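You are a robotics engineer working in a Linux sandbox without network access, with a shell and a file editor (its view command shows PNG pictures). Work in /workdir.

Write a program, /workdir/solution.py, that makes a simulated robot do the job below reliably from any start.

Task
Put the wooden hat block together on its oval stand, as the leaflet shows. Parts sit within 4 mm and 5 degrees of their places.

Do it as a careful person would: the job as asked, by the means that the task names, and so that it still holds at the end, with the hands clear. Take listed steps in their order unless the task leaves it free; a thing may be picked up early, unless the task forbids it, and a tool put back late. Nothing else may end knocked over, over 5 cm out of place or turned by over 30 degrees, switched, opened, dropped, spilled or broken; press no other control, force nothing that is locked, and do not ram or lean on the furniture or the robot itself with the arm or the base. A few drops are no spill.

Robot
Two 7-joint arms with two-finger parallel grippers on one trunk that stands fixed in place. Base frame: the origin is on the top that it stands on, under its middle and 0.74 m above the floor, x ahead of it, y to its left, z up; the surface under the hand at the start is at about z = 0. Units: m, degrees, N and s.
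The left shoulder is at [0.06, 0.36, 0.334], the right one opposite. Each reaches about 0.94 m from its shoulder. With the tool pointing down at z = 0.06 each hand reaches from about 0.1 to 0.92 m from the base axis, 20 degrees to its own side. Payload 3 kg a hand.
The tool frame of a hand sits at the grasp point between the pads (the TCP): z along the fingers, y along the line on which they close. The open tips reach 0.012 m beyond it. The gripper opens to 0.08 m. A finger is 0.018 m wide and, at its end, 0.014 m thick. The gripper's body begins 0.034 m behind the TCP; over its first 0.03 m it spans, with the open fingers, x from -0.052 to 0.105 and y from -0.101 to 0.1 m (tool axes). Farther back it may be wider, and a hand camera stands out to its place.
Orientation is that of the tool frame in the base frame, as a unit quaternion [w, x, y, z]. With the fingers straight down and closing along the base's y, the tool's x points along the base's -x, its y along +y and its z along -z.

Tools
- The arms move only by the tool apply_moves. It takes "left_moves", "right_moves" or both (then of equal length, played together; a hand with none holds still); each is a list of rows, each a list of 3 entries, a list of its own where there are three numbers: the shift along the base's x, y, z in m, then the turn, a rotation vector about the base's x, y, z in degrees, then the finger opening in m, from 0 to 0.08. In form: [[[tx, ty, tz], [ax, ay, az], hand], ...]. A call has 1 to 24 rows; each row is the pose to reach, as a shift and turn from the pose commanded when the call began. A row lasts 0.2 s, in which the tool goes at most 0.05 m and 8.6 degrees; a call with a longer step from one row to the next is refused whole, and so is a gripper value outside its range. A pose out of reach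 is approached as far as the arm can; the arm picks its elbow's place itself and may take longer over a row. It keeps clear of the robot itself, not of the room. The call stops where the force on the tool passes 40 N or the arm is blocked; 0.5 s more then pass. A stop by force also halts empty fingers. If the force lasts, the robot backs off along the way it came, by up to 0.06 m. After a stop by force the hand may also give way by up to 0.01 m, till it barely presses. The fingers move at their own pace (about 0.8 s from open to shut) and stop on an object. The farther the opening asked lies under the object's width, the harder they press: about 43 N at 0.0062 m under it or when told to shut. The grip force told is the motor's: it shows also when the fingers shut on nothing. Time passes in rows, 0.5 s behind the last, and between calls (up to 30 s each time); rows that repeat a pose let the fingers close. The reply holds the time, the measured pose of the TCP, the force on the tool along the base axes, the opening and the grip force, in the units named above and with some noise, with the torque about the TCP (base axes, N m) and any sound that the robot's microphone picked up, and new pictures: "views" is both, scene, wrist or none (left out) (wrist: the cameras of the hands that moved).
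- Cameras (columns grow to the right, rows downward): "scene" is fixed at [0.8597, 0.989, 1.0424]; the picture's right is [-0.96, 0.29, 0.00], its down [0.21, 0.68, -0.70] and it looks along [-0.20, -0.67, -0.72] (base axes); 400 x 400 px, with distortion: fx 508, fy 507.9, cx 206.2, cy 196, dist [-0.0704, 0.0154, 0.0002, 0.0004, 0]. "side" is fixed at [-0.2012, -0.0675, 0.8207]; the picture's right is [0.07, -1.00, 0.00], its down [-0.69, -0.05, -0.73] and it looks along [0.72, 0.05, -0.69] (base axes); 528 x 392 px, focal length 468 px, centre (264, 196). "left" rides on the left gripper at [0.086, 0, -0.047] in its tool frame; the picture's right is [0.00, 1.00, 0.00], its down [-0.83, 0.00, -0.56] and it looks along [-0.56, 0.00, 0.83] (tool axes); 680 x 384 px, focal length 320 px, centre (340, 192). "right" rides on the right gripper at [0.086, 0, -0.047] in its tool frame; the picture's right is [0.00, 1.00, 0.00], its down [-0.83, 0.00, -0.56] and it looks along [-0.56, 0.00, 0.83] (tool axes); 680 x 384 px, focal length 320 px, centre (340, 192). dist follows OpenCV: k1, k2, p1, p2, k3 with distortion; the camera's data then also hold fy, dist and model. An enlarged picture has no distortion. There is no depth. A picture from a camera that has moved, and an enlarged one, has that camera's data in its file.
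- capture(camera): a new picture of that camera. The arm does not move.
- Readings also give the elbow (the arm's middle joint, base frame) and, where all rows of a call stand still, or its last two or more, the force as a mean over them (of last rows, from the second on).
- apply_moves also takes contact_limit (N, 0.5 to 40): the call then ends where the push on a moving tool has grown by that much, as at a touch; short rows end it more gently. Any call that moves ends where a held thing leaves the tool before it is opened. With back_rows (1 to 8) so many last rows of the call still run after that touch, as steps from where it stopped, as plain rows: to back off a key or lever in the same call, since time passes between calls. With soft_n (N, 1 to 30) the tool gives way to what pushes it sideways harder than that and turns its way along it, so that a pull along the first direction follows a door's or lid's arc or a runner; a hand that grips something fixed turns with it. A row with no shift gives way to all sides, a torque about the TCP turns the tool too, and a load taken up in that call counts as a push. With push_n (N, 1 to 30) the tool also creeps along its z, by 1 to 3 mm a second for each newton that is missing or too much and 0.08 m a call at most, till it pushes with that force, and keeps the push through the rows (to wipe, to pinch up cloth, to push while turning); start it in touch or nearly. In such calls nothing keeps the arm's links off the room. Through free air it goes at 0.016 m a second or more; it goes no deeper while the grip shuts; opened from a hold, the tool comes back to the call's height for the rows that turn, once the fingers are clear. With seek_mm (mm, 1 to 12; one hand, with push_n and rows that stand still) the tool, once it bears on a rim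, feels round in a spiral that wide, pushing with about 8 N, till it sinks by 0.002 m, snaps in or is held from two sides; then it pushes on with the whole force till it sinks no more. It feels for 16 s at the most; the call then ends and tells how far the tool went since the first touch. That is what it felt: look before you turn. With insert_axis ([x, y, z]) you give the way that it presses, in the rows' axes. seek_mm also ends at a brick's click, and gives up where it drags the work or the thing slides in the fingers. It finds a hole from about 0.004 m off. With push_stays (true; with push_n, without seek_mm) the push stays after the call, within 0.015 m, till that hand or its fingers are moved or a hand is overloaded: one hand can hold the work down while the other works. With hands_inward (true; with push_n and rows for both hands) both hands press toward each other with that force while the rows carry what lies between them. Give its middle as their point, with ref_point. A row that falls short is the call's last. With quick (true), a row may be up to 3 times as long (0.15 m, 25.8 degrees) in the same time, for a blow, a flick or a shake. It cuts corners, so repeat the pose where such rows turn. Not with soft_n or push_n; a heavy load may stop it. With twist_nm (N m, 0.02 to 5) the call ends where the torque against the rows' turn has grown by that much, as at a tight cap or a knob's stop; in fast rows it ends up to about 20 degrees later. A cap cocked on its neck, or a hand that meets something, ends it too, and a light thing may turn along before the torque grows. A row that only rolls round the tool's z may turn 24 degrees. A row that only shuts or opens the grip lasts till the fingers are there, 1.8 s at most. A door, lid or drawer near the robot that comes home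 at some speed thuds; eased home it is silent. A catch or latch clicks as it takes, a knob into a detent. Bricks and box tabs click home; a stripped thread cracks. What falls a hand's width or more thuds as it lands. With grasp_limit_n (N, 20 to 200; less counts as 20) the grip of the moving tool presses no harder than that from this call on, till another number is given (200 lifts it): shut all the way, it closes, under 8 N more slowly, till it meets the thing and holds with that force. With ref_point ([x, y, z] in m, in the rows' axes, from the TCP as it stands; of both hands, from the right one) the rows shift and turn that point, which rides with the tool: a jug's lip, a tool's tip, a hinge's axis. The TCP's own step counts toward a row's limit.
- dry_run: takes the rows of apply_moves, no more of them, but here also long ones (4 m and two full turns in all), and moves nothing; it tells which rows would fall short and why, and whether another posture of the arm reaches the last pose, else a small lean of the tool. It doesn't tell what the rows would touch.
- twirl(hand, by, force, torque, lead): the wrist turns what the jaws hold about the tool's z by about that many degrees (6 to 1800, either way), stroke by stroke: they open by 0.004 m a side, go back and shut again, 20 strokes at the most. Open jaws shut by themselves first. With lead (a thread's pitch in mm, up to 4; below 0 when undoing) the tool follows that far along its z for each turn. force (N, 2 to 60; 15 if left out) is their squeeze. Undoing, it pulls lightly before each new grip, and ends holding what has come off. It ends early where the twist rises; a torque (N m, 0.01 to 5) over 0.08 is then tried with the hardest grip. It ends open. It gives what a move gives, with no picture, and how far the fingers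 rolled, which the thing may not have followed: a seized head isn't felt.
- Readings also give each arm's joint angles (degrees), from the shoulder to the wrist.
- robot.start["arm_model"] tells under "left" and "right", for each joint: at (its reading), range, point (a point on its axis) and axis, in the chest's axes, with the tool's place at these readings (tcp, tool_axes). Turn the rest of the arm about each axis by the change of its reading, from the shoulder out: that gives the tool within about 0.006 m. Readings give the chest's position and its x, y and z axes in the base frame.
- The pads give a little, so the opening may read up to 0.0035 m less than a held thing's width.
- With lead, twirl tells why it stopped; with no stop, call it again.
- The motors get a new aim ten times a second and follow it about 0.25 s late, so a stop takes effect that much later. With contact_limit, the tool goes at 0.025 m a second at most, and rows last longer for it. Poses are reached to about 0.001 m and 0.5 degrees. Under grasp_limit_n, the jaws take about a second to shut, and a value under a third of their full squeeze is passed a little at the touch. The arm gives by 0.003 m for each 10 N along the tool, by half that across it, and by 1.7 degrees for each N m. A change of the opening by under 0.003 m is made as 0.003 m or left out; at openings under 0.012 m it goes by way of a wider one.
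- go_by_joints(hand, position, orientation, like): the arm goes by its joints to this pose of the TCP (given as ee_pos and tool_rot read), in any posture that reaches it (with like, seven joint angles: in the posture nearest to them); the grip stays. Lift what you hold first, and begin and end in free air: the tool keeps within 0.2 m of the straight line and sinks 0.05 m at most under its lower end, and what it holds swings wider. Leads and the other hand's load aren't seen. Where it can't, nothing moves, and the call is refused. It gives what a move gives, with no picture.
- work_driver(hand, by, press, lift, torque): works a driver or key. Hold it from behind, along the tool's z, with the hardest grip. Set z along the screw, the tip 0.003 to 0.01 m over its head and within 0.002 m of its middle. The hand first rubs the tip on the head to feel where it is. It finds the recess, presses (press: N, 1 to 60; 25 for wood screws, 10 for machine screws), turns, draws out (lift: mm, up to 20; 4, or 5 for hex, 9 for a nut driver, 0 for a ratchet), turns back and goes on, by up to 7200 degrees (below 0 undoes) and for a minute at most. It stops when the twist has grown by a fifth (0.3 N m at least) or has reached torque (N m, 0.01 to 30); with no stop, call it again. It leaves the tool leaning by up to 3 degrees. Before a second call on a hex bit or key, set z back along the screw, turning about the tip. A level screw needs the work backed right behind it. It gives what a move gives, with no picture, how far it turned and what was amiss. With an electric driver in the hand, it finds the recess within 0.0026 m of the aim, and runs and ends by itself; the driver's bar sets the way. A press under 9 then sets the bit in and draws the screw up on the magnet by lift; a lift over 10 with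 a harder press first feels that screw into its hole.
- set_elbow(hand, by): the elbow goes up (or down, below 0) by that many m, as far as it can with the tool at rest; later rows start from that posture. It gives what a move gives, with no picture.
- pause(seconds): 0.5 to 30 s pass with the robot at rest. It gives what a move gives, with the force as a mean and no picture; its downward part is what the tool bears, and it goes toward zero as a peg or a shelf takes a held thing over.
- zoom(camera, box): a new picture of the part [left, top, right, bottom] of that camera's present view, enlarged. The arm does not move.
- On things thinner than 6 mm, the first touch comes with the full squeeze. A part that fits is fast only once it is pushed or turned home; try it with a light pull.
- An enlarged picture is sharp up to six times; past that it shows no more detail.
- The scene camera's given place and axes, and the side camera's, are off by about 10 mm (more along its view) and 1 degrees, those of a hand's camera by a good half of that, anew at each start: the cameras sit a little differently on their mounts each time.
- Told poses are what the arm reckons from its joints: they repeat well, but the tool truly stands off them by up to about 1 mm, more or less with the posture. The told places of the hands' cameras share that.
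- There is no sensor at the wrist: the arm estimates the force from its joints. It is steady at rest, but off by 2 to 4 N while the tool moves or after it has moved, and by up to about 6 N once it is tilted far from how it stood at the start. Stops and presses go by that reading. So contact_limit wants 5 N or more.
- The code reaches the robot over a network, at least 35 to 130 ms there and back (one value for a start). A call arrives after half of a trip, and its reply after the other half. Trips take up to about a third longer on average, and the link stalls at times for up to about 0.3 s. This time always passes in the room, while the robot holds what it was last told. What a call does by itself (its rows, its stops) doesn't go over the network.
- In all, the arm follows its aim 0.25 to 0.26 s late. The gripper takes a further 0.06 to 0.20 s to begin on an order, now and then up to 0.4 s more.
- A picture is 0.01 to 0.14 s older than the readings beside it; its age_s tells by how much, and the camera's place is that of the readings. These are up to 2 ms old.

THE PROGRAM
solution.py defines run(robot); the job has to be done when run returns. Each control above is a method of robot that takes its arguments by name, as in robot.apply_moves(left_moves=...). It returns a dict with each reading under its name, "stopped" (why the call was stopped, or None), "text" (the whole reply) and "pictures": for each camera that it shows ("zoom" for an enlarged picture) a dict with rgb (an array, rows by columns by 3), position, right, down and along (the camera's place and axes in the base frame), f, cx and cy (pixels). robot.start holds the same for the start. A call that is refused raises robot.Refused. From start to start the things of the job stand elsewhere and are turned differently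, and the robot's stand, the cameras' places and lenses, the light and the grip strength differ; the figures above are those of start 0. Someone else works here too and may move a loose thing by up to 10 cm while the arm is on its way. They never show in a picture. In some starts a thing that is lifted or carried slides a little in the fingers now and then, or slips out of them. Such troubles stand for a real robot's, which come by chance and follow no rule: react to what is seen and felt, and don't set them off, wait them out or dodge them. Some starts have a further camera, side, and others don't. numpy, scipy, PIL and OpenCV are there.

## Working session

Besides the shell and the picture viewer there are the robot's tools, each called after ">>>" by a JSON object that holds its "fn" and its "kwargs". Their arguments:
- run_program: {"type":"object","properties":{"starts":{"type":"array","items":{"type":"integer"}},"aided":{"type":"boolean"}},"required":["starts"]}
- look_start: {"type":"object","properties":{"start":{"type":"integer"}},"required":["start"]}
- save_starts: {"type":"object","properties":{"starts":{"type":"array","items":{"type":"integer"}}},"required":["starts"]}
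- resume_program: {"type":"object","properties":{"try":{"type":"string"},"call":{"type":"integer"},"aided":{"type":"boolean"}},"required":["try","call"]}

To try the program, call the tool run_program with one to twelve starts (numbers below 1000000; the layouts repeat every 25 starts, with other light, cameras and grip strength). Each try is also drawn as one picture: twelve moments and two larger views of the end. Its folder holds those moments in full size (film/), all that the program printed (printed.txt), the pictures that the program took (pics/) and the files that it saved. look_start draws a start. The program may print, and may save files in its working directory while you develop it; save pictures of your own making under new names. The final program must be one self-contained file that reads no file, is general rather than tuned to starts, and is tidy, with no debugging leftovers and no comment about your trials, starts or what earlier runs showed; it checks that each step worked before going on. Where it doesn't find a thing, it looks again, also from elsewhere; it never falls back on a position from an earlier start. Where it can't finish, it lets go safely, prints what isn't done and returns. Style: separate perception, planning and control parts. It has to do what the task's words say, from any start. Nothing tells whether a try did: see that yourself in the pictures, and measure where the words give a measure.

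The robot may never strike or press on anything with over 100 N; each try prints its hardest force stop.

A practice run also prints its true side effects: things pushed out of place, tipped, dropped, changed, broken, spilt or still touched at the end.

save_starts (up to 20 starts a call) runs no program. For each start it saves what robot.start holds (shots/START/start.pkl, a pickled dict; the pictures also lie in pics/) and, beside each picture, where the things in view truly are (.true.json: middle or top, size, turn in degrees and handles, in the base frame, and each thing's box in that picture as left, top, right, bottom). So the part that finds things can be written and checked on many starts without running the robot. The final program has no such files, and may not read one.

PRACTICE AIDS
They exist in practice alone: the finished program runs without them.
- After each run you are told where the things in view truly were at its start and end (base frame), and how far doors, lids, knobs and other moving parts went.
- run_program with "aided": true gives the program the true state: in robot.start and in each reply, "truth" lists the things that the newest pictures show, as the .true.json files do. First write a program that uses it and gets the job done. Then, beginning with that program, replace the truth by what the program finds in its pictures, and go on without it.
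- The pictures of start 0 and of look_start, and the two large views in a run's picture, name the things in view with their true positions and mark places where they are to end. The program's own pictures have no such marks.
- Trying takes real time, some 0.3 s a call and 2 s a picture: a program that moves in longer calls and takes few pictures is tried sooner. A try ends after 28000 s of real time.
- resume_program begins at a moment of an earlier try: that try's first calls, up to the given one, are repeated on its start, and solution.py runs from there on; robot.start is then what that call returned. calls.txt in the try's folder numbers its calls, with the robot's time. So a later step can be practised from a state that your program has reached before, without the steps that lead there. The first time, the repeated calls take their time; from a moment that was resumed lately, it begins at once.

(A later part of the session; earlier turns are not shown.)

```bash
cd /workdir; cat src/c_search.py
```

```text
# ======================================================================================
# Perception: searching the table for the things, and keeping track of them
# ======================================================================================

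def tints(view):
    """How yellow and how red each pixel is, whatever its brightness."""
    red, green, blue = np.log(view.rgb + 0.02).transpose(2, 0, 1)
    return np.dstack([(red + green) / 2 - blue, red - green])


def table_tint(views):
    """The commonest tint among the brighter pixels."""
    bright = np.vstack([tints(v)[(v.clear > 0) & (v.rgb[..., 1] > np.median(v.rgb[..., 1])) & (v.rgb[..., 0] < 0.97)]
                        for v in views])
    counts, edges = np.histogram(bright[:, 0], 60, (-0.15, 0.45))
    peak = edges[np.convolve(counts, np.ones(3), "same").argmax()] + 0.005
    return np.median(bright[np.abs(bright[:, 0] - peak) < 0.02], 0)


def colour_masks(view, table):
    """What each pixel seems to show. Glare bleaches pale wood to nearly the table's tint, but leaves it greener."""
    yellow, red = (tints(view) - table).transpose(2, 0, 1)
    glare = view.rgb[..., 0] > 0.95 * np.percentile(view.rgb[..., 0] * view.clear, 99.9)
    wood = ((yellow > 0.09) | (red > 0.12) | glare & (yellow > red + 0.025)) & (yellow < 0.72)
    dark = wood & (red > 0.7 * yellow)
    felt = (yellow < -0.07) & (yellow > -0.25)
    board = cv2.morphologyEx(np.uint8(wood | felt), cv2.MORPH_CLOSE, np.ones((5, 5))) > 0
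    return {"pale": wood & ~dark, "dark": dark, "wood": wood, "board": board, "table": ~wood & (yellow > -0.06),
            "unsure": wood | glare}


class Volume:
    """The space over the table, in cells, and the colours that the pictures show along the lines through them."""

    CELL = 0.006
    LOW = np.array([-0.1, -0.9, 0.002])
    COUNTS = (185, 300, 34)

    def __init__(self, views):
        self.views = views
        tables = {mount: table_tint([v for v in views if v.mount is mount]) for mount in {v.mount for v in views}}
        self.masks = [colour_masks(view, tables[view.mount]) for view in views]

    def seen_through(self, view, image):
        """For each cell, the value of the image's pixel that looks through it."""
        camera = inverse(view.pose)
        lens = np.c_[np.eye(3)[:, :2] * view.f, [*view.centre, 1]]
        layers, flags = [], cv2.INTER_NEAREST | cv2.WARP_INVERSE_MAP
        for level in range(self.COUNTS[2]):
            origin = apply(camera, self.LOW + level * self.CELL * Z)
            warp = lens @ np.c_[self.CELL * camera[:3, [1, 0]], origin]
            layers.append(cv2.warpPerspective(image, warp, self.COUNTS[1::-1], flags=flags))
        return np.array(layers)

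    def evidence(self, colour, known=()):
        """From -1 to 1: how well the pictures agree that a cell has the colour and isn't a known thing."""
        votes, seen = np.zeros((2, self.COUNTS[2], *self.COUNTS[:2]), np.int16)
        for view, masks in zip(self.views, self.masks):
            vote = np.int16(np.where(masks[colour], 1, np.where(masks["unsure"], 0, -4)) * view.clear)
            for thing in known:
                for solid in thing.shape.solids:
                    outline = cv2.convexHull(np.int32(view.project(apply(thing.pose, solid.corners)).round()))
                    cv2.fillConvexPoly(vote, outline, 0)
            vote = self.seen_through(view, vote)
            votes += vote
            seen += vote != 0
        return np.clip(votes / np.float32(seen + 1), -1, 1).transpose(1, 2, 0).copy()

    @cached_property
    def table_top(self):
        """Which columns of cells stand on the table."""
        bare = cv2.morphologyEx(np.uint8(self.evidence("table")[..., 0] > 0.3), cv2.MORPH_OPEN, np.ones((5, 5)))
        patches = [c for c in cv2.findContours(bare, cv2.RETR_EXTERNAL, cv2.CHAIN_APPROX_SIMPLE)[0]
                   if cv2.contourArea(c) * self.CELL ** 2 > 0.01]
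        if not patches:
            return np.ones(bare.shape, bool)
        return cv2.fillConvexPoly(0 * bare, cv2.convexHull(np.vstack(patches)), 1) > 0

    def table(self):
        """The space over and under the table."""
        outline = np.argwhere(self.table_top) * self.CELL + self.LOW[:2]
        return Solid(np.vstack([np.c_[outline, np.full(len(outline), z)] for z in (-1, 1)]))

    def index(self, points):
        return np.round(points / self.CELL).astype(int) @ [self.COUNTS[1] * self.COUNTS[2], self.COUNTS[2], 1]


class Pattern:
    """Points that have a thing's colour and points round it that haven't, and the ways it can rest.

    Colour alone can't tell a pose from its twins, which are turned about the vertical by so many degrees.
    """

    def __init__(self, shape, colour, downs=(-Z,), twins=(0,), yaws=range(0, 360, 10), points=None):
        self.shape, self.colour, self.twins, self.yaws = shape, colour, twins, yaws
        self.inside, self.outside = (p[::len(p) // 120 + 1] for p in points or self._filling(shape))
        self.anchor = self.inside[np.linalg.norm(self.inside - self.inside.mean(0), axis=1).argmin()]
        rests = [turn(np.cross(down, -Z) if abs(down[2]) < 1 else X, angle_between(down, -Z)) for down in downs]
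        self.rests = [shifted(rest, -apply(rest, shape.corners)[:, 2].min() * Z) for rest in rests]

    @staticmethod
    def _filling(shape):
        points = np.random.default_rng(0).uniform(shape.low - 0.02, shape.high + 0.02, (6000, 3))
        depth = shape.distance(points)
        return points[depth < -0.003], points[(depth > 0.006) & (depth < 0.016) & (points[:, 2] > 0)]

    def _matches(self, volume, evidence, rest):
        """Scores and poses of the best few places for the thing in one way of resting."""
        level = int(round((apply(rest, self.anchor)[2] - volume.LOW[2]) / volume.CELL))
        spots = np.argwhere((evidence[..., level] > 0.25) & volume.table_top)
        spots = spots[::len(spots) // 2500 + 1]
        spots = np.c_[spots, np.full(len(spots), level)] * volume.CELL
        poses = [turn(Z, yaw) @ rest for yaw in self.yaws]

        def mean(T, points):
            offsets = volume.index((points - self.anchor) @ T[:3, :3].T)
            return evidence.take(volume.index(spots)[:, None] + offsets, mode="clip").mean(1)

        scores = np.array([mean(T, self.inside) - 0.6 * mean(T, self.outside) for T in poses])
        for _ in range(4 if len(spots) else 0):
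            yaw, spot = np.unravel_index(scores.argmax(), scores.shape)
            shift = (spots[spot] + volume.LOW - apply(poses[yaw], self.anchor)) * [1, 1, 0]
            yield scores[yaw, spot], shifted(poses[yaw], shift)
            scores[:, np.linalg.norm(spots - spots[spot], axis=1) < 0.04] = -2

    def proposals(self, volume, evidence, floors, thorough):
        """Poses worth fitting: the best few, or the best of each way of resting at each likely place."""
        matches = [(score, i, T) for i, rest in enumerate(self.rests) for floor in floors
                   for score, T in self._matches(volume, evidence, shifted(rest, floor * Z)) if score > 0.2]
        places, chosen = [], {}
        for _, rest, T in sorted(matches, key=lambda match: -match[0]):
            middle = apply(T, self.inside.mean(0))
            near = [i for i, place in enumerate(places) if np.linalg.norm((middle - place)[:2]) < 0.04]
            places += [] if near else [middle]
            chosen.setdefault((near[0] if near else len(places) - 1, rest), (T, middle))
        kept = [match for (place, _), match in chosen.items() if place < 5] if thorough else list(chosen.values())[:5]
        twins = range(0, 360, 45) if thorough and len(self.twins) > 2 else self.twins
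        return [spun(T, middle, yaw) for T, middle in kept for yaw in twins]


def frame_points(a, b):
    """Points along an oblong at about the height of the board."""
    corners = closed(oblong(a, b, 0.009))
    return np.linspace(corners[:-1], corners[1:], 16).reshape(-1, 3)


PATTERNS = {pattern.shape: pattern for pattern in (
    Pattern(BOARD, "board", yaws=range(0, 180, 2), points=(frame_points(0.392, 0.137), frame_points(0.428, 0.173))),
    Pattern(LEAFLET, "wood", yaws=range(0, 360, 3),
            points=(np.vstack(printed_ovals(0.3) + printed_ovals(0.7)), np.vstack(printed_ovals(1.25)))),
    Pattern(STAND, "pale", yaws=range(0, 180, 10)),
    Pattern(BRIM, "dark", (-Z, Z)),
    Pattern(LONG, "pale", (-Z, Y, -Y), twins=(0, 180)),
    Pattern(SHORT, "pale", (-Z, Y, -Y, X, -X), twins=(0, 90, 180, 270)),
    Pattern(KEY, "pale", (-Z, X, Y), twins=(0, 90, 180, 270)))}


@dataclass
class Effort:
    """One round of the search: the heights that things may rest on, and how widely their edges are sought."""
    floors: list
    thorough: bool
    reaches: tuple


class Scene:
    """Where the things are believed to be, how the cameras sit on the hands, and how sure all that is."""

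    ANYHOW = spread(0.01, 8)
    FLAT = spread(0.01, 0.03, rise=0.0003, spin=8)
    RELEASED = spread(0.003, 3)
    SEATED = spread(0.001, 0.03, rise=0.0003, spin=1)
    SLIDING = spread(0.0003, 0, rise=0, spin=0.15)
    ROCKING = spread(0.0004, 0.3)
    VIEW_ERROR = spread(0.0004, 0.06)
    FLOORS = np.array([0.0, BOARD_TOP, BOARD_TOP + STAND_TOP])
    # Dark things, whose edges often don't show.
    FAINT = (BOARD, STAND, BRIM)
    CONVINCING = 0.68
    LIKELY = 0.42
    COARSE = (24, 24, 17, 12, 8, 5, 3)
    FINE = (8, 5, 3, 2)
    EFFORTS = (Effort([0.005], False, COARSE), Effort([0.005], True, COARSE),
               Effort([0.005], True, (48, 48, 34) + COARSE), Effort([0.026, 0.045], True, (34,) + COARSE))

    def __init__(self):
        self.mounts = {hand: Estimate(pose=np.eye(4)) for hand in HANDS}
        self.board, self.leaflet, self.stand = Estimate(BOARD), Estimate(LEAFLET), Estimate(STAND)
        self.parts = [Estimate(shape) for shape in LEAFLET_ORDER]
        self.things = [self.board, self.leaflet, self.stand] + self.parts
        self.slots = {e: 6 * i + np.arange(6) for i, e in enumerate(list(self.mounts.values()) + self.things)}
        self.doubt = block_diag(*[spread(0.006, 0.7)] * len(self.slots))
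        self.last_seen, self.table = {}, None

    def found(self):
        return [thing for thing in self.things if thing.pose is not None]

    def missing(self):
        return [thing for thing in self.things if thing.pose is None]

    def assume(self, thing, T, doubt, flat=False):
        """Forgets what was known of a thing's pose, and takes it to be T."""
        thing.pose, thing.flat = T, flat
        self.doubt[self.slots[thing]] = self.doubt[:, self.slots[thing]] = 0
        self.loosen(thing, doubt)

    def adopt(self, thing, guess):
        self.assume(thing, guess.pose, self.FLAT if guess.flat else self.ANYHOW, guess.flat)

    def loosen(self, thing, doubt):
        self.doubt[np.ix_(self.slots[thing], self.slots[thing])] += doubt

    def lose(self, thing):
        thing.pose, self.last_seen[thing] = None, thing.pose

    def was_on_side(self, side):
        """Whether a missing thing was last seen, or might have got to, on that side of the robot."""
        return any(thing not in self.last_seen or self.last_seen[thing][:3, 3] @ side > -0.1
                   for thing in self.missing())

    @staticmethod
    def in_hand(T, grasp, freedom=1):
        """The doubt about a held part's pose: it can slide and swing between the pads, and do little else."""
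        axes = (T @ grasp)[:3, :3]
        rates = block_diag(axes, axes)
        rates[:3, 3:] = np.cross(axes.T, -T[:3, :3] @ grasp[:3, 3]).T
        loose = freedom * np.r_[0.0025, 0.0005, 0.0025, np.radians([0.8, 3, 0.8])]
        return rates @ np.diag(loose ** 2) @ rates.T

    def correct(self, views, reaches, learn=True):
        """Fits the mounts and all found things to the views."""
        things = self.found()
        estimates = list(self.mounts.values()) + things
        where = np.concatenate([self.slots[e] for e in estimates])
        information = np.linalg.inv(block_diag(self.doubt[np.ix_(where, where)], *[self.VIEW_ERROR] * len(views)))
        known = adjust(estimates + [view.error for view in views], information, views, things, things, reaches)
        if learn:
            self.doubt[np.ix_(where, where)] = np.linalg.inv(known)[:len(where), :len(where)]

    # Keeping track

    def track(self, views, hold=None):
        """Follows the things in new views. One that isn't where it was is fitted anew, or else goes missing."""
        for thing in self.found():
            self.loosen(thing, self.SLIDING if thing.flat else self.ROCKING)
        self.correct(views, (5, 3, 1.5), learn=False)
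        for thing in self.found():
            count, share = support(views, thing, self.found())
            if hold and hold.part is thing:
                if share < (0.5 if thing.shape in self.FAINT and len(views) == 1 else 0.85):
                    self._refit_held(views, hold, share)
            elif count > (100 if thing.shape in self.FAINT else 40) and (share < 0.7 or not thing.flat):
                self._refit(views, thing, share)
        self.correct(views, (2, 1.2))

    def _refit(self, views, thing, share):
        last, thing.pose = thing.pose, None
        guesses = [guess for reaches in (self.COARSE, self.FINE)
                   for guess in self._guesses(views, thing.shape, last, reaches)]
        best = max(guesses, key=lambda guess: self._merit(views, guess))
        merit = self._merit(views, best)
        settles = best.flat and not thing.flat and gap_between(last, best.pose)[0] < 0.004
        thing.pose = last
        if merit > max(0.62, share + (-0.05 if settles else 0.12)):
            self.adopt(thing, best)
        elif share < (0.25 if thing.shape in self.FAINT else 0.36):
            self.lose(thing)

    def _refit_held(self, views, hold, share):
        part, last, tool = hold.part, hold.part.pose, hold.part.pose @ hold.grasp
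        starts = [last] + [shifted(spun(tool @ inverse(hold.planned.pose), tool[:3, 3], swing, tool[:3, 1]), -sunk * Z)
                           for swing in (0, -12, 12, -25, 25) for sunk in (0.002, 0.012)]
        part.pose = None
        guesses = [self._fitted(views, Estimate(part.shape, T), self.in_hand(T, hold.grasp, freedom), reaches)
                   for T in starts for freedom, reaches in ((5, self.COARSE), (2, self.FINE))]
        best = max(guesses, key=lambda guess: self._merit(views, guess))
        better = self._merit(views, best) > max(0.55, share + 0.04)
        part.pose = last
        if better:
            self.assume(part, best.pose, self.in_hand(best.pose, hold.grasp))

    # Searching

    def search(self, views, hints=()):
        """Finds the missing things: the board first, since it shows how the cameras sit. Hints are tried first."""
        hints = [Estimate(thing.shape, T) for thing, T in self.last_seen.items() if thing.pose is None] + list(hints)
        guesses = [guess for hint in hints for guess in self._guesses(views, hint.shape, hint.pose, self.FINE)]
        self._accept_best(views, guesses, self.CONVINCING)
        if self.board.pose is None:
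            guesses = self._candidates(Volume(views), [PATTERNS[BOARD]], self.EFFORTS[0])
            if not guesses:
                return
            self.adopt(self.board, max(guesses, key=lambda guess: self._merit(views, guess)))
            self.correct(views, self.COARSE, learn=False)
        volume = Volume(views) if self.missing() else None
        self.table = self.table or volume.table()
        for effort in self.EFFORTS:
            for shapes in ((STAND, BRIM), (LEAFLET,), (LONG,), (KEY, SHORT)):
                patterns = [PATTERNS[shape] for shape in shapes if shape in [thing.shape for thing in self.missing()]]
                needed = self.CONVINCING - 0.08 * (LEAFLET in shapes)
                self._accept_best(views, self._candidates(volume, patterns, effort), needed)
        self.correct(views, (5, 2))

    def search_block(self, views, load):
        """Seeks the stand as one thing with the parts that hide it, given their poses on it; tells if it was found."""
        members = {self.stand: np.eye(4), **load}
        block = Group([(thing.shape, T) for thing, T in members.items()])
        beliefs = {thing: thing.pose for thing in members if thing.pose is not None}
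        for thing in beliefs:
            self.lose(thing)
        guesses = self._guesses(views, block, self.last_seen[self.stand], self.COARSE)
        if max(self._merit(views, guess) for guess in guesses) < self.CONVINCING:
            pattern = Pattern(block, "wood", twins=range(0, 360, 30))
            guesses += self._candidates(Volume(views), [pattern], self.EFFORTS[0])
        best = max(guesses, key=lambda guess: self._merit(views, guess))
        if self._merit(views, best) < self.LIKELY:
            for thing, T in beliefs.items():
                thing.pose = T
            return False
        for thing, T in members.items():
            self.assume(thing, best.pose @ T, self.SEATED, flat=True)
        return True

    def _candidates(self, volume, patterns, effort):
        known = [thing for thing in self.found() if thing is not self.board]
        guesses = []
        for pattern in patterns:
            floors = [0.0] if pattern.shape in (BOARD, LEAFLET) else effort.floors
            for T in pattern.proposals(volume, volume.evidence(pattern.colour, known), floors, effort.thorough):
                guesses += self._guesses(volume.views, pattern.shape, T, effort.reaches)
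        return guesses

    def _fitted(self, views, guess, doubt, reaches):
        adjust([guess], np.linalg.inv(doubt), views, [guess], self.found(), reaches)
        return guess

    def _guesses(self, views, shape, T, reaches):
        """The shape, drawn from T to the pictures' edges; if about upright or lying, also level on a floor near it."""
        def flat_on(floor, start):
            return Estimate(shape, pose([*start[:2, 3], floor]) @ turn(Z, heading(start[:3, 0])), flat=True)

        if shape in (BOARD, LEAFLET):
            return [self._fitted(views, flat_on(0.0, T), self.FLAT, reaches)]
        free = self._fitted(views, Estimate(shape, T), self.ANYHOW, reaches)
        tilt, offsets = angle_between(free.pose[:3, 2], Z), np.abs(free.pose[2, 3] - self.FLOORS)
        if abs(tilt - 90) < 8:
            return [free, self._fitted(views, Estimate(shape, self._levelled(shape, free.pose)), self.FLAT, self.FINE)]
        flats = [self._fitted(views, flat_on(floor, free.pose), self.FLAT, self.FINE)
                 for floor in self.FLOORS[offsets < 0.007] if tilt < 8]
        return flats if tilt < 2 and offsets.min() < 0.0028 else [free] + flats

    def _levelled(self, shape, T):
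        """The pose nearest to T in which the shape rests on a floor with one of its axes upright."""
        up = max([*T[:3, :3].T, *-T[:3, :3].T], key=lambda axis: axis[2])
        T = spun(T, apply(T, shape.middle), angle_between(up, Z), np.cross(up, Z))
        return shifted(T, min(self.FLOORS - apply(T, shape.corners)[:, 2].min(), key=abs) * Z)

    def _merit(self, views, guess):
        """The share of a guess's edges that the pictures show; nothing where it runs into another thing."""
        points = apply(guess.pose, np.vstack([guess.shape.skin, guess.shape.core]))
        depths = [thing.shape.distance(apply(inverse(thing.pose), points)).min() for thing in self.found()]
        if min(depths + [points[:, 2].min()]) < -0.005:
            return 0.0
        count, share = support(views, guess, self.found())
        return (share + 0.04 * guess.flat) * count / (count + 10)

    def _accept_best(self, views, guesses, needed):
        """Accepts guesses one by one, the best first, each judged among the things accepted before."""
        while True:
            wanted = {thing.shape: thing for thing in self.missing()}
            merits = {guess: self._merit(views, guess) for guess in guesses if guess.shape in wanted}
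            if max(merits.values(), default=0) < needed:
                return
            best = max(merits, key=merits.get)
            guesses = [guess for guess, merit in merits.items() if merit > 0.4 and guess is not best]
            self.adopt(wanted[best.shape], best)
            self.correct(views, (12, 8, 5), learn=False)
```

```bash
cd /workdir; cat src/d_grasps.py; cat dev/tools.py dev/build.py dev/rec.py dev/log.py dev/lc.sh dev/sum.py dev/ed.py
```

```text
# ======================================================================================
# Planning: how the parts can be held, and where they are to go
# ======================================================================================

@dataclass(eq=False)
class Grasp:
    """The tool's pose in a part's frame, the part's width there, and how much less good than the best it is."""
    pose: np.ndarray
    width: float
    cost: float

    @property
    def entering(self):
        return min(self.width + 0.014, FULL_OPENING)

    @property
    def leaving(self):
        return min(self.width + 0.009, FULL_OPENING)

    @cached_property
    def points(self):
        return Gripper.points(self.entering)


def grasps_on(shape, point, closing, width, leans, give, cost=0.0):
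    """Grasps from above that lean about the closing axis, each as deep as it can go; up to give over the point."""
    upright = pose(point, np.c_[np.cross(closing, -Z), closing, -Z])
    fingers, body = np.vstack(Gripper.fingers(FULL_OPENING)), np.vstack(Gripper.BODY)
    for lean, flip in itertools.product(leans, (0, 180)):
        for rise in np.arange(0, give + 1e-4, 0.001):
            T = shifted(upright @ turn(Y, lean) @ turn(Z, flip), rise * Z)
            if shape.distance(apply(T, body)).min() > 0.0045 and apply(T, fingers)[:, 2].min() > point[2] - 0.0121:
                yield Grasp(T, width, cost + abs(lean) / 30)
                break


def brim_grasps():
    a, b = np.mean([BRIM_INSIDE, BRIM_OUTSIDE], 0)
    for angle in np.radians(np.arange(-60, 61, 10)):
        across = unit([np.cos(angle) / a, np.sin(angle) / b, 0])
        point = arc(a, b, 0.0145, [angle])[0] - SEATS[BRIM.name]
        yield from grasps_on(BRIM, point, across, 0.042, (0, -15, 15), 0.003, cost=angle ** 2)


def long_grasps():
    yield from grasps_on(LONG, (0, 0, 0.074), Y, 0.05, (0, -9, 9, -18, 18), 0.008)


def short_grasps():
    yield from grasps_on(SHORT, (0, 0, 0.074), X, 0.054, (0, -9, 9), 0.007)
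    yield from grasps_on(SHORT, (0, 0, 0.074), Y, 0.05, (0, -15, 15), 0.012, cost=0.5)
    for side in (-1, 1):
        yield from grasps_on(SHORT, (0, -0.011 * side, 0.07), X, 0.054, (30 * side, 45 * side, 55 * side), 0.012)
        yield from grasps_on(SHORT, (0.006 * side, 0, 0.07), Y, 0.05, (30 * side, 45 * side, 55 * side), 0.015)
        yield from grasps_on(SHORT, (0, -0.005 * side, 0.068), X, 0.054, (70 * side, 83 * side), 0.005)
        yield from grasps_on(SHORT, (0.008 * side, 0, 0.07), Y, 0.05, (70 * side, 83 * side), 0.005)


def key_grasps():
    for yaw in range(0, 180, 30):
        yield from grasps_on(KEY, (0, 0, 0.1185), turn(Z, yaw)[:3, 0], 2 * KNOB_RADIUS, (0, -15, 15), 0.003)
    for side in (-1, 1):
        yield from grasps_on(KEY, (0, -0.012 * side, 0.075), X, 0.072, (35 * side, 45 * side, 55 * side), 0.02)
        yield from grasps_on(KEY, (0.018 * side, 0, 0.075), Y, 0.05, (35 * side, 45 * side, 55 * side), 0.02)
        yield from grasps_on(KEY, (0, -0.007 * side, 0.072), X, 0.072, (70 * side, 83 * side), 0.005)
        yield from grasps_on(KEY, (0.018 * side, 0, 0.072), Y, 0.05, (70 * side, 83 * side), 0.005)


GRASPS = {BRIM: list(brim_grasps()), LONG: list(long_grasps()), SHORT: list(short_grasps()), KEY: list(key_grasps())}


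@dataclass
class Hold:
    """A part in a hand, with the tool's pose in the part's frame as last seen."""
    hand: str
    part: Estimate
    grasp: np.ndarray
    planned: Grasp
    tries: int = 0


@dataclass(eq=False)
class Goal:
    """A place for a part: a seat in the stand's frame, or else a spot on the board in the base frame."""
    shape: Shape
    pose: np.ndarray
    on_stand: bool = True


class Assembly:
    """The hat block's progress, and the way into each seat."""

    # The steps of a part into its seat, in its own frame. Crown pieces go down with room and are then pushed outward.
    WAYS = {BRIM: [(0.003, 0, 0.039), (0.003, 0, 0.0255), (0.0003, 0, 0.0245), (0, 0, 0.002), (0, 0, 0)],
            LONG: [(0, -0.009, 0.04), (0, -0.009, 0.0025), (0, 0.001, 0.002), (0, 0.001, 0)],
            SHORT: [(-0.008, 0, 0.111), (-0.008, 0, 0.0025), (0.001, 0, 0.002), (0.001, 0, 0)],
            KEY: [(0, 0, 0.111), (0, 0, 0.002), (0, 0, 0)]}
    WAY_DOWN = [(0, 0, 0.015), (0, 0, 0)]
    GUIDES = {BRIM: (), LONG: (BRIM,), SHORT: (LONG,), KEY: (LONG, SHORT)}

    def __init__(self, scene):
        self.scene = scene
        self.seats = {shape: [Goal(shape, turn(Z, yaw) @ pose(SEATS[shape.name] + STAND_TOP * Z)) for yaw in (0, 180)]
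                      for shape in self.WAYS}
        self.confirmed = {}

    def misfit(self, part, seat):
        middle = pose(part.shape.middle)
        return gap_between(part.pose @ middle, self.scene.stand.pose @ seat.pose @ middle)

    def seat_of(self, part):
        """The seat that a part is in. A confirmed one has to be clearly out, since looks from afar are less sharp."""
        if part.pose is not None and self.scene.stand.pose is not None:
            leeway = 1.7 if part in self.confirmed else 1
            for seat in self.seats[part.shape]:
                distance, angle = self.misfit(part, seat)
                if distance < 0.0035 * leeway and angle < 4 * leeway:
                    return seat
        return None

    def confirm(self):
        """Notes the parts that have just been seen in their seats, with their poses on the stand."""
        self.confirmed = {part: seat.pose for part in self.scene.parts if (seat := self.seat_of(part))}

    def is_upset(self):
        return not all(map(self.seat_of, self.confirmed))

    def loose(self):
        return [part for part in self.scene.parts if not self.seat_of(part)]

    def movable(self):
        """The found parts that may be taken: the loose ones, and any that are in their seats ahead of their turn."""
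        loose = self.loose()
        return [part for i, part in enumerate(self.scene.parts) if part.pose is not None
                and (part in loose or any(earlier in loose for earlier in self.scene.parts[:i]
                                          if earlier.shape is not part.shape))]

    def due(self):
        """The parts that the leaflet's present step still lacks."""
        loose = self.loose()
        return [part for part in loose if part.shape is loose[0].shape]

    def free_seats(self, shape):
        taken = [self.seat_of(part) for part in self.scene.parts]
        return [seat for seat in self.seats[shape] if seat not in taken]

    def vacancies(self):
        """The seats in which a missing part could be."""
        if self.scene.stand.pose is None:
            return []
        return [Estimate(shape, self.scene.stand.pose @ seat.pose)
                for shape in self.seats for seat in self.free_seats(shape)
                if any(part.shape is shape and part.pose is None for part in self.scene.parts)]

    def frame(self, shape):
        """The stand's pose, as it is shown by the seated parts that this shape has to fit between."""
        stand = self.scene.stand.pose
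        twists = [twist_between(stand, part.pose @ inverse(seat.pose)) for part in self.scene.parts
                  if part.shape in self.GUIDES[shape] and (seat := self.seat_of(part))]
        return nudged(stand, np.mean(twists or [np.zeros(6)], 0) * [1, 1, 0, 0, 0, 1])

    def way(self, goal):
        """The part's poses from just over the goal down into it."""
        if goal.on_stand:
            return np.array([self.frame(goal.shape) @ goal.pose @ pose(step) for step in self.WAYS[goal.shape]])
        return np.array([shifted(goal.pose, step) for step in self.WAY_DOWN])
import lib
from lib import *
import pickle,glob,json,time
from mont import mont
np.set_printoptions(precision=3,suppress=True,linewidth=160)
def load(path):
    D=pickle.load(open(path,'rb'))
    class R: start=D['start']
    body=Body(R); shots=[]; truth={}
    for i,(n,kw,r) in enumerate(D['log']):
        body.state={**body.state,**r}
        if n in('capture','zoom'):
            shots.append(dict(cam=kw['camera'],pic=r['pictures'][kw['camera'] if n=='capture' else 'zoom'],clouds=body.clouds('left')+body.clouds('right'),call=i+1,state=body.state))
    return D,shots
def truths(D):
    seen={}
    for r in [D['start']]+[r for _,_,r in D['log']]:
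        t=r.get('truth') or []
        if isinstance(t,dict): t=t.get('things',[])
        for x in t: seen[(x['name'],tuple(x['centre']))]=x
    return list(seen.values())
def from_truth(t):
    sh={'oval':STAND,'brim':BRIM,'long':LONG,'shor':SHORT,'key ':KEY,'hat ':BOARD,'leaf':getattr(lib,'LEAFLET',None)}.get(t['name'][:4])
    if not sh or (t['name'][:4]=='leaf' and t['centre'][1]<-.45): return None
    T=pose(t['centre'])@turn(Z,t['yaw'])
    if t['tilt']>60: T=T@turn(X,-90)
    return Estimate(sh,T@pose(-sh.middle))
def draw(v,things,S=1,reach=2):
    im=cv2.resize(np.uint8(np.clip(v.rgb*(0.6+0.4*v.clear[...,None]),0,1)*255),None,fx=S,fy=S,interpolation=cv2.INTER_CUBIC)
    for s in sight_all([v],things,things,reach):
        for u,m,w in zip(v.project(apply(s.thing.pose,s.points)),s.misses()/s.slack,s.weights):
            q=np.round((u+.5)*S-.5).astype(int); cv2.circle(im,(int(q[0]),int(q[1])),1,(0,255,0) if abs(m)<1 and w>.3 else (255,0,0) if w>.3 else (0,0,255),-1)
    return im
def looks(path):
    """(call, views, things) for each track of a logged run"""
    D,shots=load(path if path.endswith('.pkl') else f'../runs/{path}/rec.pkl'); out=[]
    for call,n,poses,mounts,errs in D['notes']:
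        sh=[x for x in shots if x['call']<=call][-n:]; M={h:Estimate(pose=m) for h,m in zip(HANDS,mounts)}
        def mk(sh=sh,M=M,errs=errs):
            vs=[View(x['pic'],M[x['cam']],x['clouds']) for x in sh]
            for v,e in zip(vs,errs): v.error.pose=e
            return vs
        out.append((call,mk,[Estimate(s,T) for s,T in zip((BOARD,LEAFLET,STAND)+LEAFLET_ORDER,poses) if T is not None]))
    return out
def job_at(run,call):
    """A Job in the state of a logged run after that call (scene of the last track before it)"""
    D=pickle.load(open(f'../runs/{run}/rec.pkl','rb'))
    class R: start=D['start']
    job=Job(R)
    for _,_,r in D['log'][:call]: job.body.state={**job.body.state,**r}
    c,n,poses,mounts,errs=[x for x in D['notes'] if x[0]<=call][-1]
    for t,T in zip(job.scene.things,poses): t.pose=T
    for m,T in zip(job.scene.mounts.values(),mounts): m.pose=T
    for h in HANDS:
        if 0.015<job.body.width(h) and job.body.state[h+'_finger_force']>15:
            T=job.body.tool(h); p=min([p for p in job.scene.parts if p.pose is not None],key=lambda p:p.shape.distance(apply(inverse(p.pose),T[:3,3][None]))[0])
            G=inverse(p.pose)@T; job.hold=Hold(h,p,G,min(GRASPS[p.shape],key=lambda g:np.linalg.norm(twist_between(g.pose,G)*[10,10,10,1,1,1])))
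    return job
import sys,glob
parts=sorted(glob.glob('/workdir/src/*.py'))
txt=''.join(open(p).read() for p in parts)
open('/workdir/dev/lib.py','w').write(txt)
if len(sys.argv)>1:
    for extra in sys.argv[1:]:
        if extra!='final': txt+='\n\n'+open('/workdir/dev/'+extra).read()
    open('/workdir/solution.py','w').write(txt)
import pickle as _pk, time as _tm
class Rec:
    def __init__(s,robot):
        s._r=robot; s.start=robot.start; s.Refused=robot.Refused; s.log=[]
    def __getattr__(s,name):
        def f(**kw):
            t=_tm.time()
            try: r=getattr(s._r,name)(**kw)
            except s.Refused as e:
                s.log.append((name,kw,dict(refused=str(e)))); raise
            s.log.append((name,kw,dict(r,wall=_tm.time()-t))); return r
        return f
    def save(s): _pk.dump(dict(start=dict(s.start),log=s.log,notes=s.__dict__.get('notes')),open('rec.pkl','wb'))
import traceback as _tb
_L=open('log.txt','w')
def _log(*a): print(*a,file=_L,flush=True)
def _wrap(cls,name,after):
    f=getattr(cls,name)
    def g(self,*a,**k):
        t=_tm.time(); r=f(self,*a,**k); after(self,r,_tm.time()-t,*a,**k); return r
    setattr(cls,name,g)
def _n(th): return th.shape.name[:2]
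def _call(self,r,t,control,**k):
    for l in r['text'].split('\n'):
        if 'leant' in l or 'out of reach' in l: print('NOTE',len(self.robot.log),l[:120])
    if control=='apply_moves':
        h='left' if 'left_moves' in k else 'right'; row=k[h+'_moves'][-1]
        _log(f"#{len(self.robot.log)} t{r['time_s']:.0f} {h[0]} {len(k[h+'_moves'])}r d{np.round(np.array(row[0])*1e3,1).tolist()} a{np.round(row[1],1).tolist()} o{row[2]*1e3:.0f} cl{k.get('contact_limit')} -> {np.round(np.array(r[h+'_ee_pos'])*1e3,1).tolist()} F{r[h+'_wrist_force']} w{r[h+'_width']*1e3:.1f} {('STOP '+r['stopped'][:70]) if r['stopped'] else ''} {r.get('sound') or ''}")
    elif control=='go_by_joints': _log(f"#{len(self.robot.log)} swing {k['hand'][0]} {np.round(k['position'],2).tolist()}")
_wrap(Body,'call',_call)
_tr=Scene.track
def _track(self,views,held=None):
    t=_tm.time(); before={th:th.pose for th in self.found()}; _tr(self,views,held); o=f'  track {len(views)}v {_tm.time()-t:.1f}s '
    for th,T in before.items():
        if th.pose is None: o+=f'{_n(th)} LOST|'; continue
        c,s=support(views,th,self.found()); d,a=gap_between(T,th.pose)
        if c>15: o+=f"{'*' if held and held.part is th else ''}{_n(th)} {c} {s*100:.0f}% {d*1e3:.1f} {a:.1f}|"
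    _log(o); _JOB[0].body.robot.notes.append((len(_JOB[0].body.robot.log),len(views),[th.pose for th in self.things],[m.pose for m in self.mounts.values()],[v.error.pose for v in views]))
Scene.track=_track
_wrap(Scene,'search',lambda s,r,t,v,h:_log(f'search {len(v)}v {t:.0f}s missing',[_n(x) for x in s.missing()]))
def _nt(s,r,t):
    _log(f'PLAN {t:.1f}s',r and f"{r.hand} {_n(r.part)} at {r.part.pose[:3,3].round(3).tolist()} grasp {r.grasp.pose[:3,3].round(3).tolist()} lean {angle_between(r.grasp.pose[:3,2],-Z):.0f} seat {r.goal.on_stand} {s.assembly.way(r.goal)[-1][:3,3].round(3).tolist()} q {r.posture.round().tolist()}")
_wrap(Planner,'next_transfer',_nt)
_wrap(Job,'withdraw',lambda s,r,t:_log('WITHDRAWN'))
def _dl(s,r,t):
    o='SEATED '
    for p in s.scene.parts:
        if (seat:=s.assembly.seat_of(p)):
            tw=twist_between(np.eye(4),inverse(s.scene.stand.pose@seat.pose)@p.pose); o+=f'{_n(p)} {tw[0]*1e3:.1f} {tw[1]*1e3:.1f} {np.degrees(tw[5]):.1f}|'
    _log(o)
_wrap(Job,'deliver',_dl); _wrap(Job,'inspect',_dl)
_JOB=[]
_wrap(Job,'__init__',lambda s,r,t,robot:_JOB.append(s))
_run=run; _print=print
def print(*a,**k):
    _print(*a,**k)
    if 'file' not in k: _log('PRINT',*a)
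def run(robot):
    robot=Rec(robot); robot.notes=[]; t=_tm.time()
    try: _run(robot)
    except Exception: print(_tb.format_exc()[-900:])
    _log(f'wall {_tm.time()-t:.0f}s calls {len(robot.log)}'); robot.save()
def _ns(s,r,t):
    _log(f'STROKE {t:.0f}s',s.start[:3,3].round(3).tolist(),round(heading(s.start[:3,0])),'FD' if s.resting is Righter.FLAT_DOWN else 'CD',r and f"{r.hand} {'TIP' if len(r.arc) else len(r.tools)} {r.tools[0,:3,3].round(3).tolist()} z{r.tools[0,:3,2].round(1).tolist()} => {apply(r.result,.048*Z).round(3).tolist()} {round(heading(-r.result[:3,2]))}")
_wrap(Righter,'next_stroke',_ns)
_wrap(Nudger,'next_stroke',_ns)
#!/bin/bash
# lc.sh RUN FROM TO [width]
sed -n "$2,$3p" /workdir/runs/$1/log.txt | grep -v swing | sed 's/ -> /→/; s/, /,/g; s/clNone//; s/bo [0-9]* [0-9]*% [0-9.]* [0-9.]*|//; s/le [0-9]* [0-9]*% [0-9.]* [0-9.]*|//; s/ a\[[^]]*\]//; s/STOP.*changed by as.*/STOP/; s/ t[0-9]* / /; s/ [0-9.]*s / /' | cut -c1-${4:-130}
import sys,glob,re
for f in sorted(glob.glob(f'/workdir/runs/{sys.argv[1]}*/log.txt')):
    L=open(f).read().split('\n'); o=f.split('/')[-2]+' '
    for l in L:
        if l.startswith('PLAN'):
            m=l.split(); o+=' '+(m[2][0].upper()+m[3]+('' if 'seat True' in l else '>park') if len(m)>3 else 'NONE')
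        elif l.startswith('PRINT S'): o+='!'
        elif l.startswith('search'): o+=' S'+l.split('missing')[1].replace("'",'').replace(' ','').replace('[]','')
        elif 'STOP' in l and 'changed by as much' not in l: o+='#'
        elif re.match(r'#\d+ t\d+ . \d+r d\[0.0, 0.0, [1-9]\d+\.\d\].* o0 clNone',l) and ', 12.0]' not in l: o+='^'
        elif l.startswith('wall'): o+=' '+l.split()[1]
    print(o)
def edit(p,*pairs):
    p='/workdir/src/'+p; s=open(p).read()
    for a,b in pairs:
        if isinstance(a,tuple):
            i=s.index(a[0]); j=s.index(a[1],i) if a[1] else len(s); s=s[:i]+b+s[j:]
        else:
            assert a in s,a; s=s.replace(a,b)
    open(p,'w').write(s)
```

```bash
cd /workdir/dev; ls /tmp/sv; cat t41.py; cat t43.py | head -60; grep -n "PLAN\|PRINT" ../runs/050_start84/log.txt | cut -c1-170; cat ../src/d_righting.py | head -80
```

```text
1.pkl
12.pkl
16.pkl
18.pkl
19.pkl
20.pkl
21.pkl
22.pkl
23.pkl
24.pkl
27.pkl
28.pkl
29.pkl
30.pkl
31.pkl
32.pkl
33.pkl
34.pkl
35.pkl
36.pkl
41.pkl
42.pkl
44.pkl
45.pkl
47.pkl
48.pkl
49.pkl
50.pkl
51.pkl
52.pkl
53.pkl
54.pkl
55.pkl
56.pkl
57.pkl
58.pkl
59.pkl
60.pkl
61.pkl
62.pkl
63.pkl
64.pkl
76.pkl
8.pkl
f1.ft
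f12.ft
f16.ft
f18.ft
f19.ft
f20.ft
f21.ft
f22.ft
f23.ft
f24.ft
f27.ft
f28.ft
f29.ft
f30.ft
f31.ft
f32.ft
f33.ft
f34.ft
f35.ft
f36.ft
f41.ft
f42.ft
f44.ft
f45.ft
f47.ft
f48.ft
f49.ft
f50.ft
f51.ft
f52.ft
f53.ft
f54.ft
f55.ft
f56.ft
f57.ft
f58.ft
f59.ft
f60.ft
f61.ft
f62.ft
f63.ft
f64.ft
f76.ft
f8.ft
import sys,pickle,glob,time,importlib
L=importlib.import_module(sys.argv[1]); np=L.np
ss=sys.argv[2:] or sorted((f[8:-4] for f in glob.glob('/tmp/sv/*.pkl')),key=int)
for s in ss:
    sh,poses,mounts=pickle.load(open(f'/tmp/sv/{s}.pkl','rb'))
    sc=L.Scene(); vs=[L.View(x['pic'],sc.mounts[x['cam']],x['clouds']) for x in sh]; t=time.time(); sc.search(vs)
    ref=[(sh_,T) for sh_,T in zip((L.BOARD,L.LEAFLET,L.STAND)+L.LEAFLET_ORDER,poses) if T is not None]
    worst=max(min([np.linalg.norm(L.apply(T,th.shape.middle)-L.apply(th.pose,th.shape.middle)) for s_,T in ref if s_ is th.shape] or [0]) for th in sc.found())
    print(s,f'{time.time()-t:.0f}s',[x.shape.name[:2] for x in sc.missing()],f'{worst*1e3:.1f}mm',f'{np.prod(np.ptp(sc.table.corners[:,:2],axis=0)):.2f}',flush=True)
# how far dropped parts travel, against the height they fell from
from tools import *
rows=[]
for f in sorted(glob.glob('../runs/0[2-5]*/log.txt')):
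    if 'slipped' not in open(f).read(): continue
    run=f.split('/')[-2]
    try: D=pickle.load(open(f'../runs/{run}/rec.pkl','rb'))
    except Exception: continue
    if not D.get('notes'): continue
    shapes=(BOARD,LEAFLET,STAND)+LEAFLET_ORDER
    for c,(n,kw,r) in enumerate(D['log'],1):
        if n=='apply_moves' and 'left the tool' in (r.get('stopped') or ''):
            h='left' if 'left_moves' in kw else 'right'
            def tool(r):
                w,x,y,z=r[h+'_tool_rot']; return pose(r[h+'_ee_pos'],Rotation.from_quat([x,y,z,w]).as_matrix())
            c0,_,poses,_,_=[x for x in D['notes'] if x[0]<c][-1]; T0=tool([x[2] for x in D['log'][:c0] if h+'_tool_rot' in x[2]][-1])
            i=min([i for i in range(3,10) if poses[i] is not None],key=lambda i:shapes[i].distance(apply(inverse(poses[i]),T0[:3,3][None]))[0])
            P=tool(r)@inverse(T0)@poses[i]; s=shapes[i]; foot=apply(P,s.corners)[:,2].min()-BOARD_TOP
            later=[x for x in D['notes'] if x[0]>c and x[2][i] is not None]
            B=inverse(poses[0]); m=apply(B@P,s.middle)
            if later:
                Q=later[0][2][i]; d=np.linalg.norm((apply(Q,s.middle)-apply(P,s.middle))[:2]); tilt=angle_between(Q[:3,2],Z)
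            else: d=tilt=np.nan
            rows.append((s.name[:2],foot,d,tilt,np.linalg.norm((P[:3,3]-poses[2][:3,3])[:2]),run))
for s in ('br','lo','sh','ke'):
    print(s,' '.join(f'h{r[1]*100:.0f}:d{r[2]*100:.0f}/t{r[3]:.0f}' for r in sorted(rows,key=lambda r:r[1]) if r[0]==s))
14:PLAN 5.9s left br at [0.506, -0.129, 0.012] grasp [0.046, 0.0, 0.014] lean 0 seat True [0.512, 0.013, 0.027] q [50.0, 33.0, -0.0, 90.0, -0.0, 57.0, -132.0]
37:PLAN 2.0s left br at [0.455, -0.34, 0.011] grasp [0.039, 0.033, 0.014] lean 0 seat True [0.518, 0.144, 0.027] q [65.0, 59.0, -0.0, 43.0, -2.0, 82.0, -48.0]
62:PLAN 0.5s right lo at [0.401, 0.351, 0.012] grasp [0.0, 0.0, 0.075] lean 0 seat True [0.566, 0.076, 0.027] q [64.0, 56.0, 0.0, 49.0, 0.0, 74.0, 7.0]
86:PLAN 0.3s left lo at [0.512, 0.355, 0.012] grasp [0.0, 0.0, 0.075] lean 0 seat True [0.465, 0.081, 0.026] q [1.0, -5.0, 0.0, 145.0, -0.0, 40.0, -94.0]
110:PLAN 1.5s left sh at [0.662, 0.273, 0.011] grasp [0.0, 0.0, 0.075] lean 0 seat True [0.518, 0.144, 0.027] q [8.0, 18.0, -0.0, 113.0, -0.0, 49.0, -15.0]
121:PRINT Setback: the short crown piece slipped out of the fingers
151:PLAN 0.7s left sh at [0.617, 0.35, 0.011] grasp [0.0, 0.0, 0.075] lean 0 seat True [0.517, 0.144, 0.026] q [1.0, 10.0, 0.0, 124.0, -0.0, 45.0, -5.0]
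222:PRINT Not done: can't find the short crown piece. Not in place: short crown piece, key piece


# ======================================================================================
# Planning: what the jaws can't take is pushed with the shut fingertips. A long piece on its
# side is too wide for them: it goes with its foot against the board's edge, and up over that
# ======================================================================================

@dataclass(eq=False)
class Push:
    """The poses that a part goes through, and for each way of pointing the shut fingers, those of the tool.

    The tool's poses from the level one on are the arc that tips the part up, if the push ends with that.
    """
    motion: np.ndarray
    tools: np.ndarray
    level: int

    @property
    def tips_up(self):
        return self.tools.shape[1] > self.level


@dataclass
class Stroke:
    """A push as one arm is to make it, and where that leaves the part."""
    hand: str
    posture: np.ndarray
    tools: np.ndarray
    arc: np.ndarray
    result: np.ndarray


class Resting:
    """A part in one way of resting, and how a fingertip can push it.

    Its poses are those of a level frame on the floor under its centre of mass.
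    A spot to push on is the heading of the push, and how far to the left of the centre of mass it acts.
    """

    RUN_UP = 0.012
    OVERRUN = 0.005
    FIST = Gripper.points(0.0)
    POINTINGS = [turn(Z, bearing) @ turn(Y, lean) @ turn(Z, roll) @ TOOL_DOWN for roll in range(0, 360, 30)
                 for bearing, lean in [(0, 0), *itertools.product(range(0, 360, 45), (18, 34, 50))]]

    def __init__(self, shape, rest, height, spots):
        """Takes the part's pose in that frame, and the height and the spots to push at."""
        self.rest, self.height, self.spots = rest, height, spots
        self.solid = Solid(apply(rest, shape.corners))
        self.skin = self.solid.skin(0.015)
        self.base = self.skin[self.skin[:, 2] < BOARD_TOP + 0.002]

    def _touching(self, T, ahead):
        """The tool brought up to the part from behind T; None unless a finger's back meets it, clear of the pads."""
        T = shifted(T, -0.15 * ahead)
        T = shifted(T, min(self.solid.entry(apply(T, self.FIST), ahead), 0.3) * ahead)
        gaps = self.solid.distance(apply(T, self.FIST))
        pads, body = np.abs(self.FIST[:, 1]) < 0.0075, self.FIST[:, 2] < -0.03
        return T if gaps[pads].min() > 0.0015 and gaps[body].min() > 0.004 else None

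    def _fingertip(self, T, ahead):
        """The foremost and lowest point of the fingers, in the tool's frame."""
        tips = self.FIST[self.FIST[:, 2] > 0.011]
        reach = apply(T, tips) @ (ahead - Z)
        return tips[reach > reach.max() - 0.001].mean(0)

    @cached_property
    def touches(self):
        touches = {}
        for bearing, side in self.spots:
            ahead, left = turn(Z, bearing)[:3, :2].T
            point = side * left + self.height * Z
            tools = [shifted(T, point - apply(T, self._fingertip(T, ahead))) for T in self.POINTINGS]
            tools = [self._touching(T, ahead) for T in tools if apply(T, self.FIST)[:, 2].min() > 0.004]
            touches[bearing, side] = np.reshape([T for T in tools if T is not None], (-1, 4, 4))
        return touches

    def push(self, spot, motion, touches=None, beyond=OVERRUN):
        """The tool runs up to the spot, goes along with the part, and a little beyond."""
        ahead = turn(Z, spot[0])[:3, 0]
```

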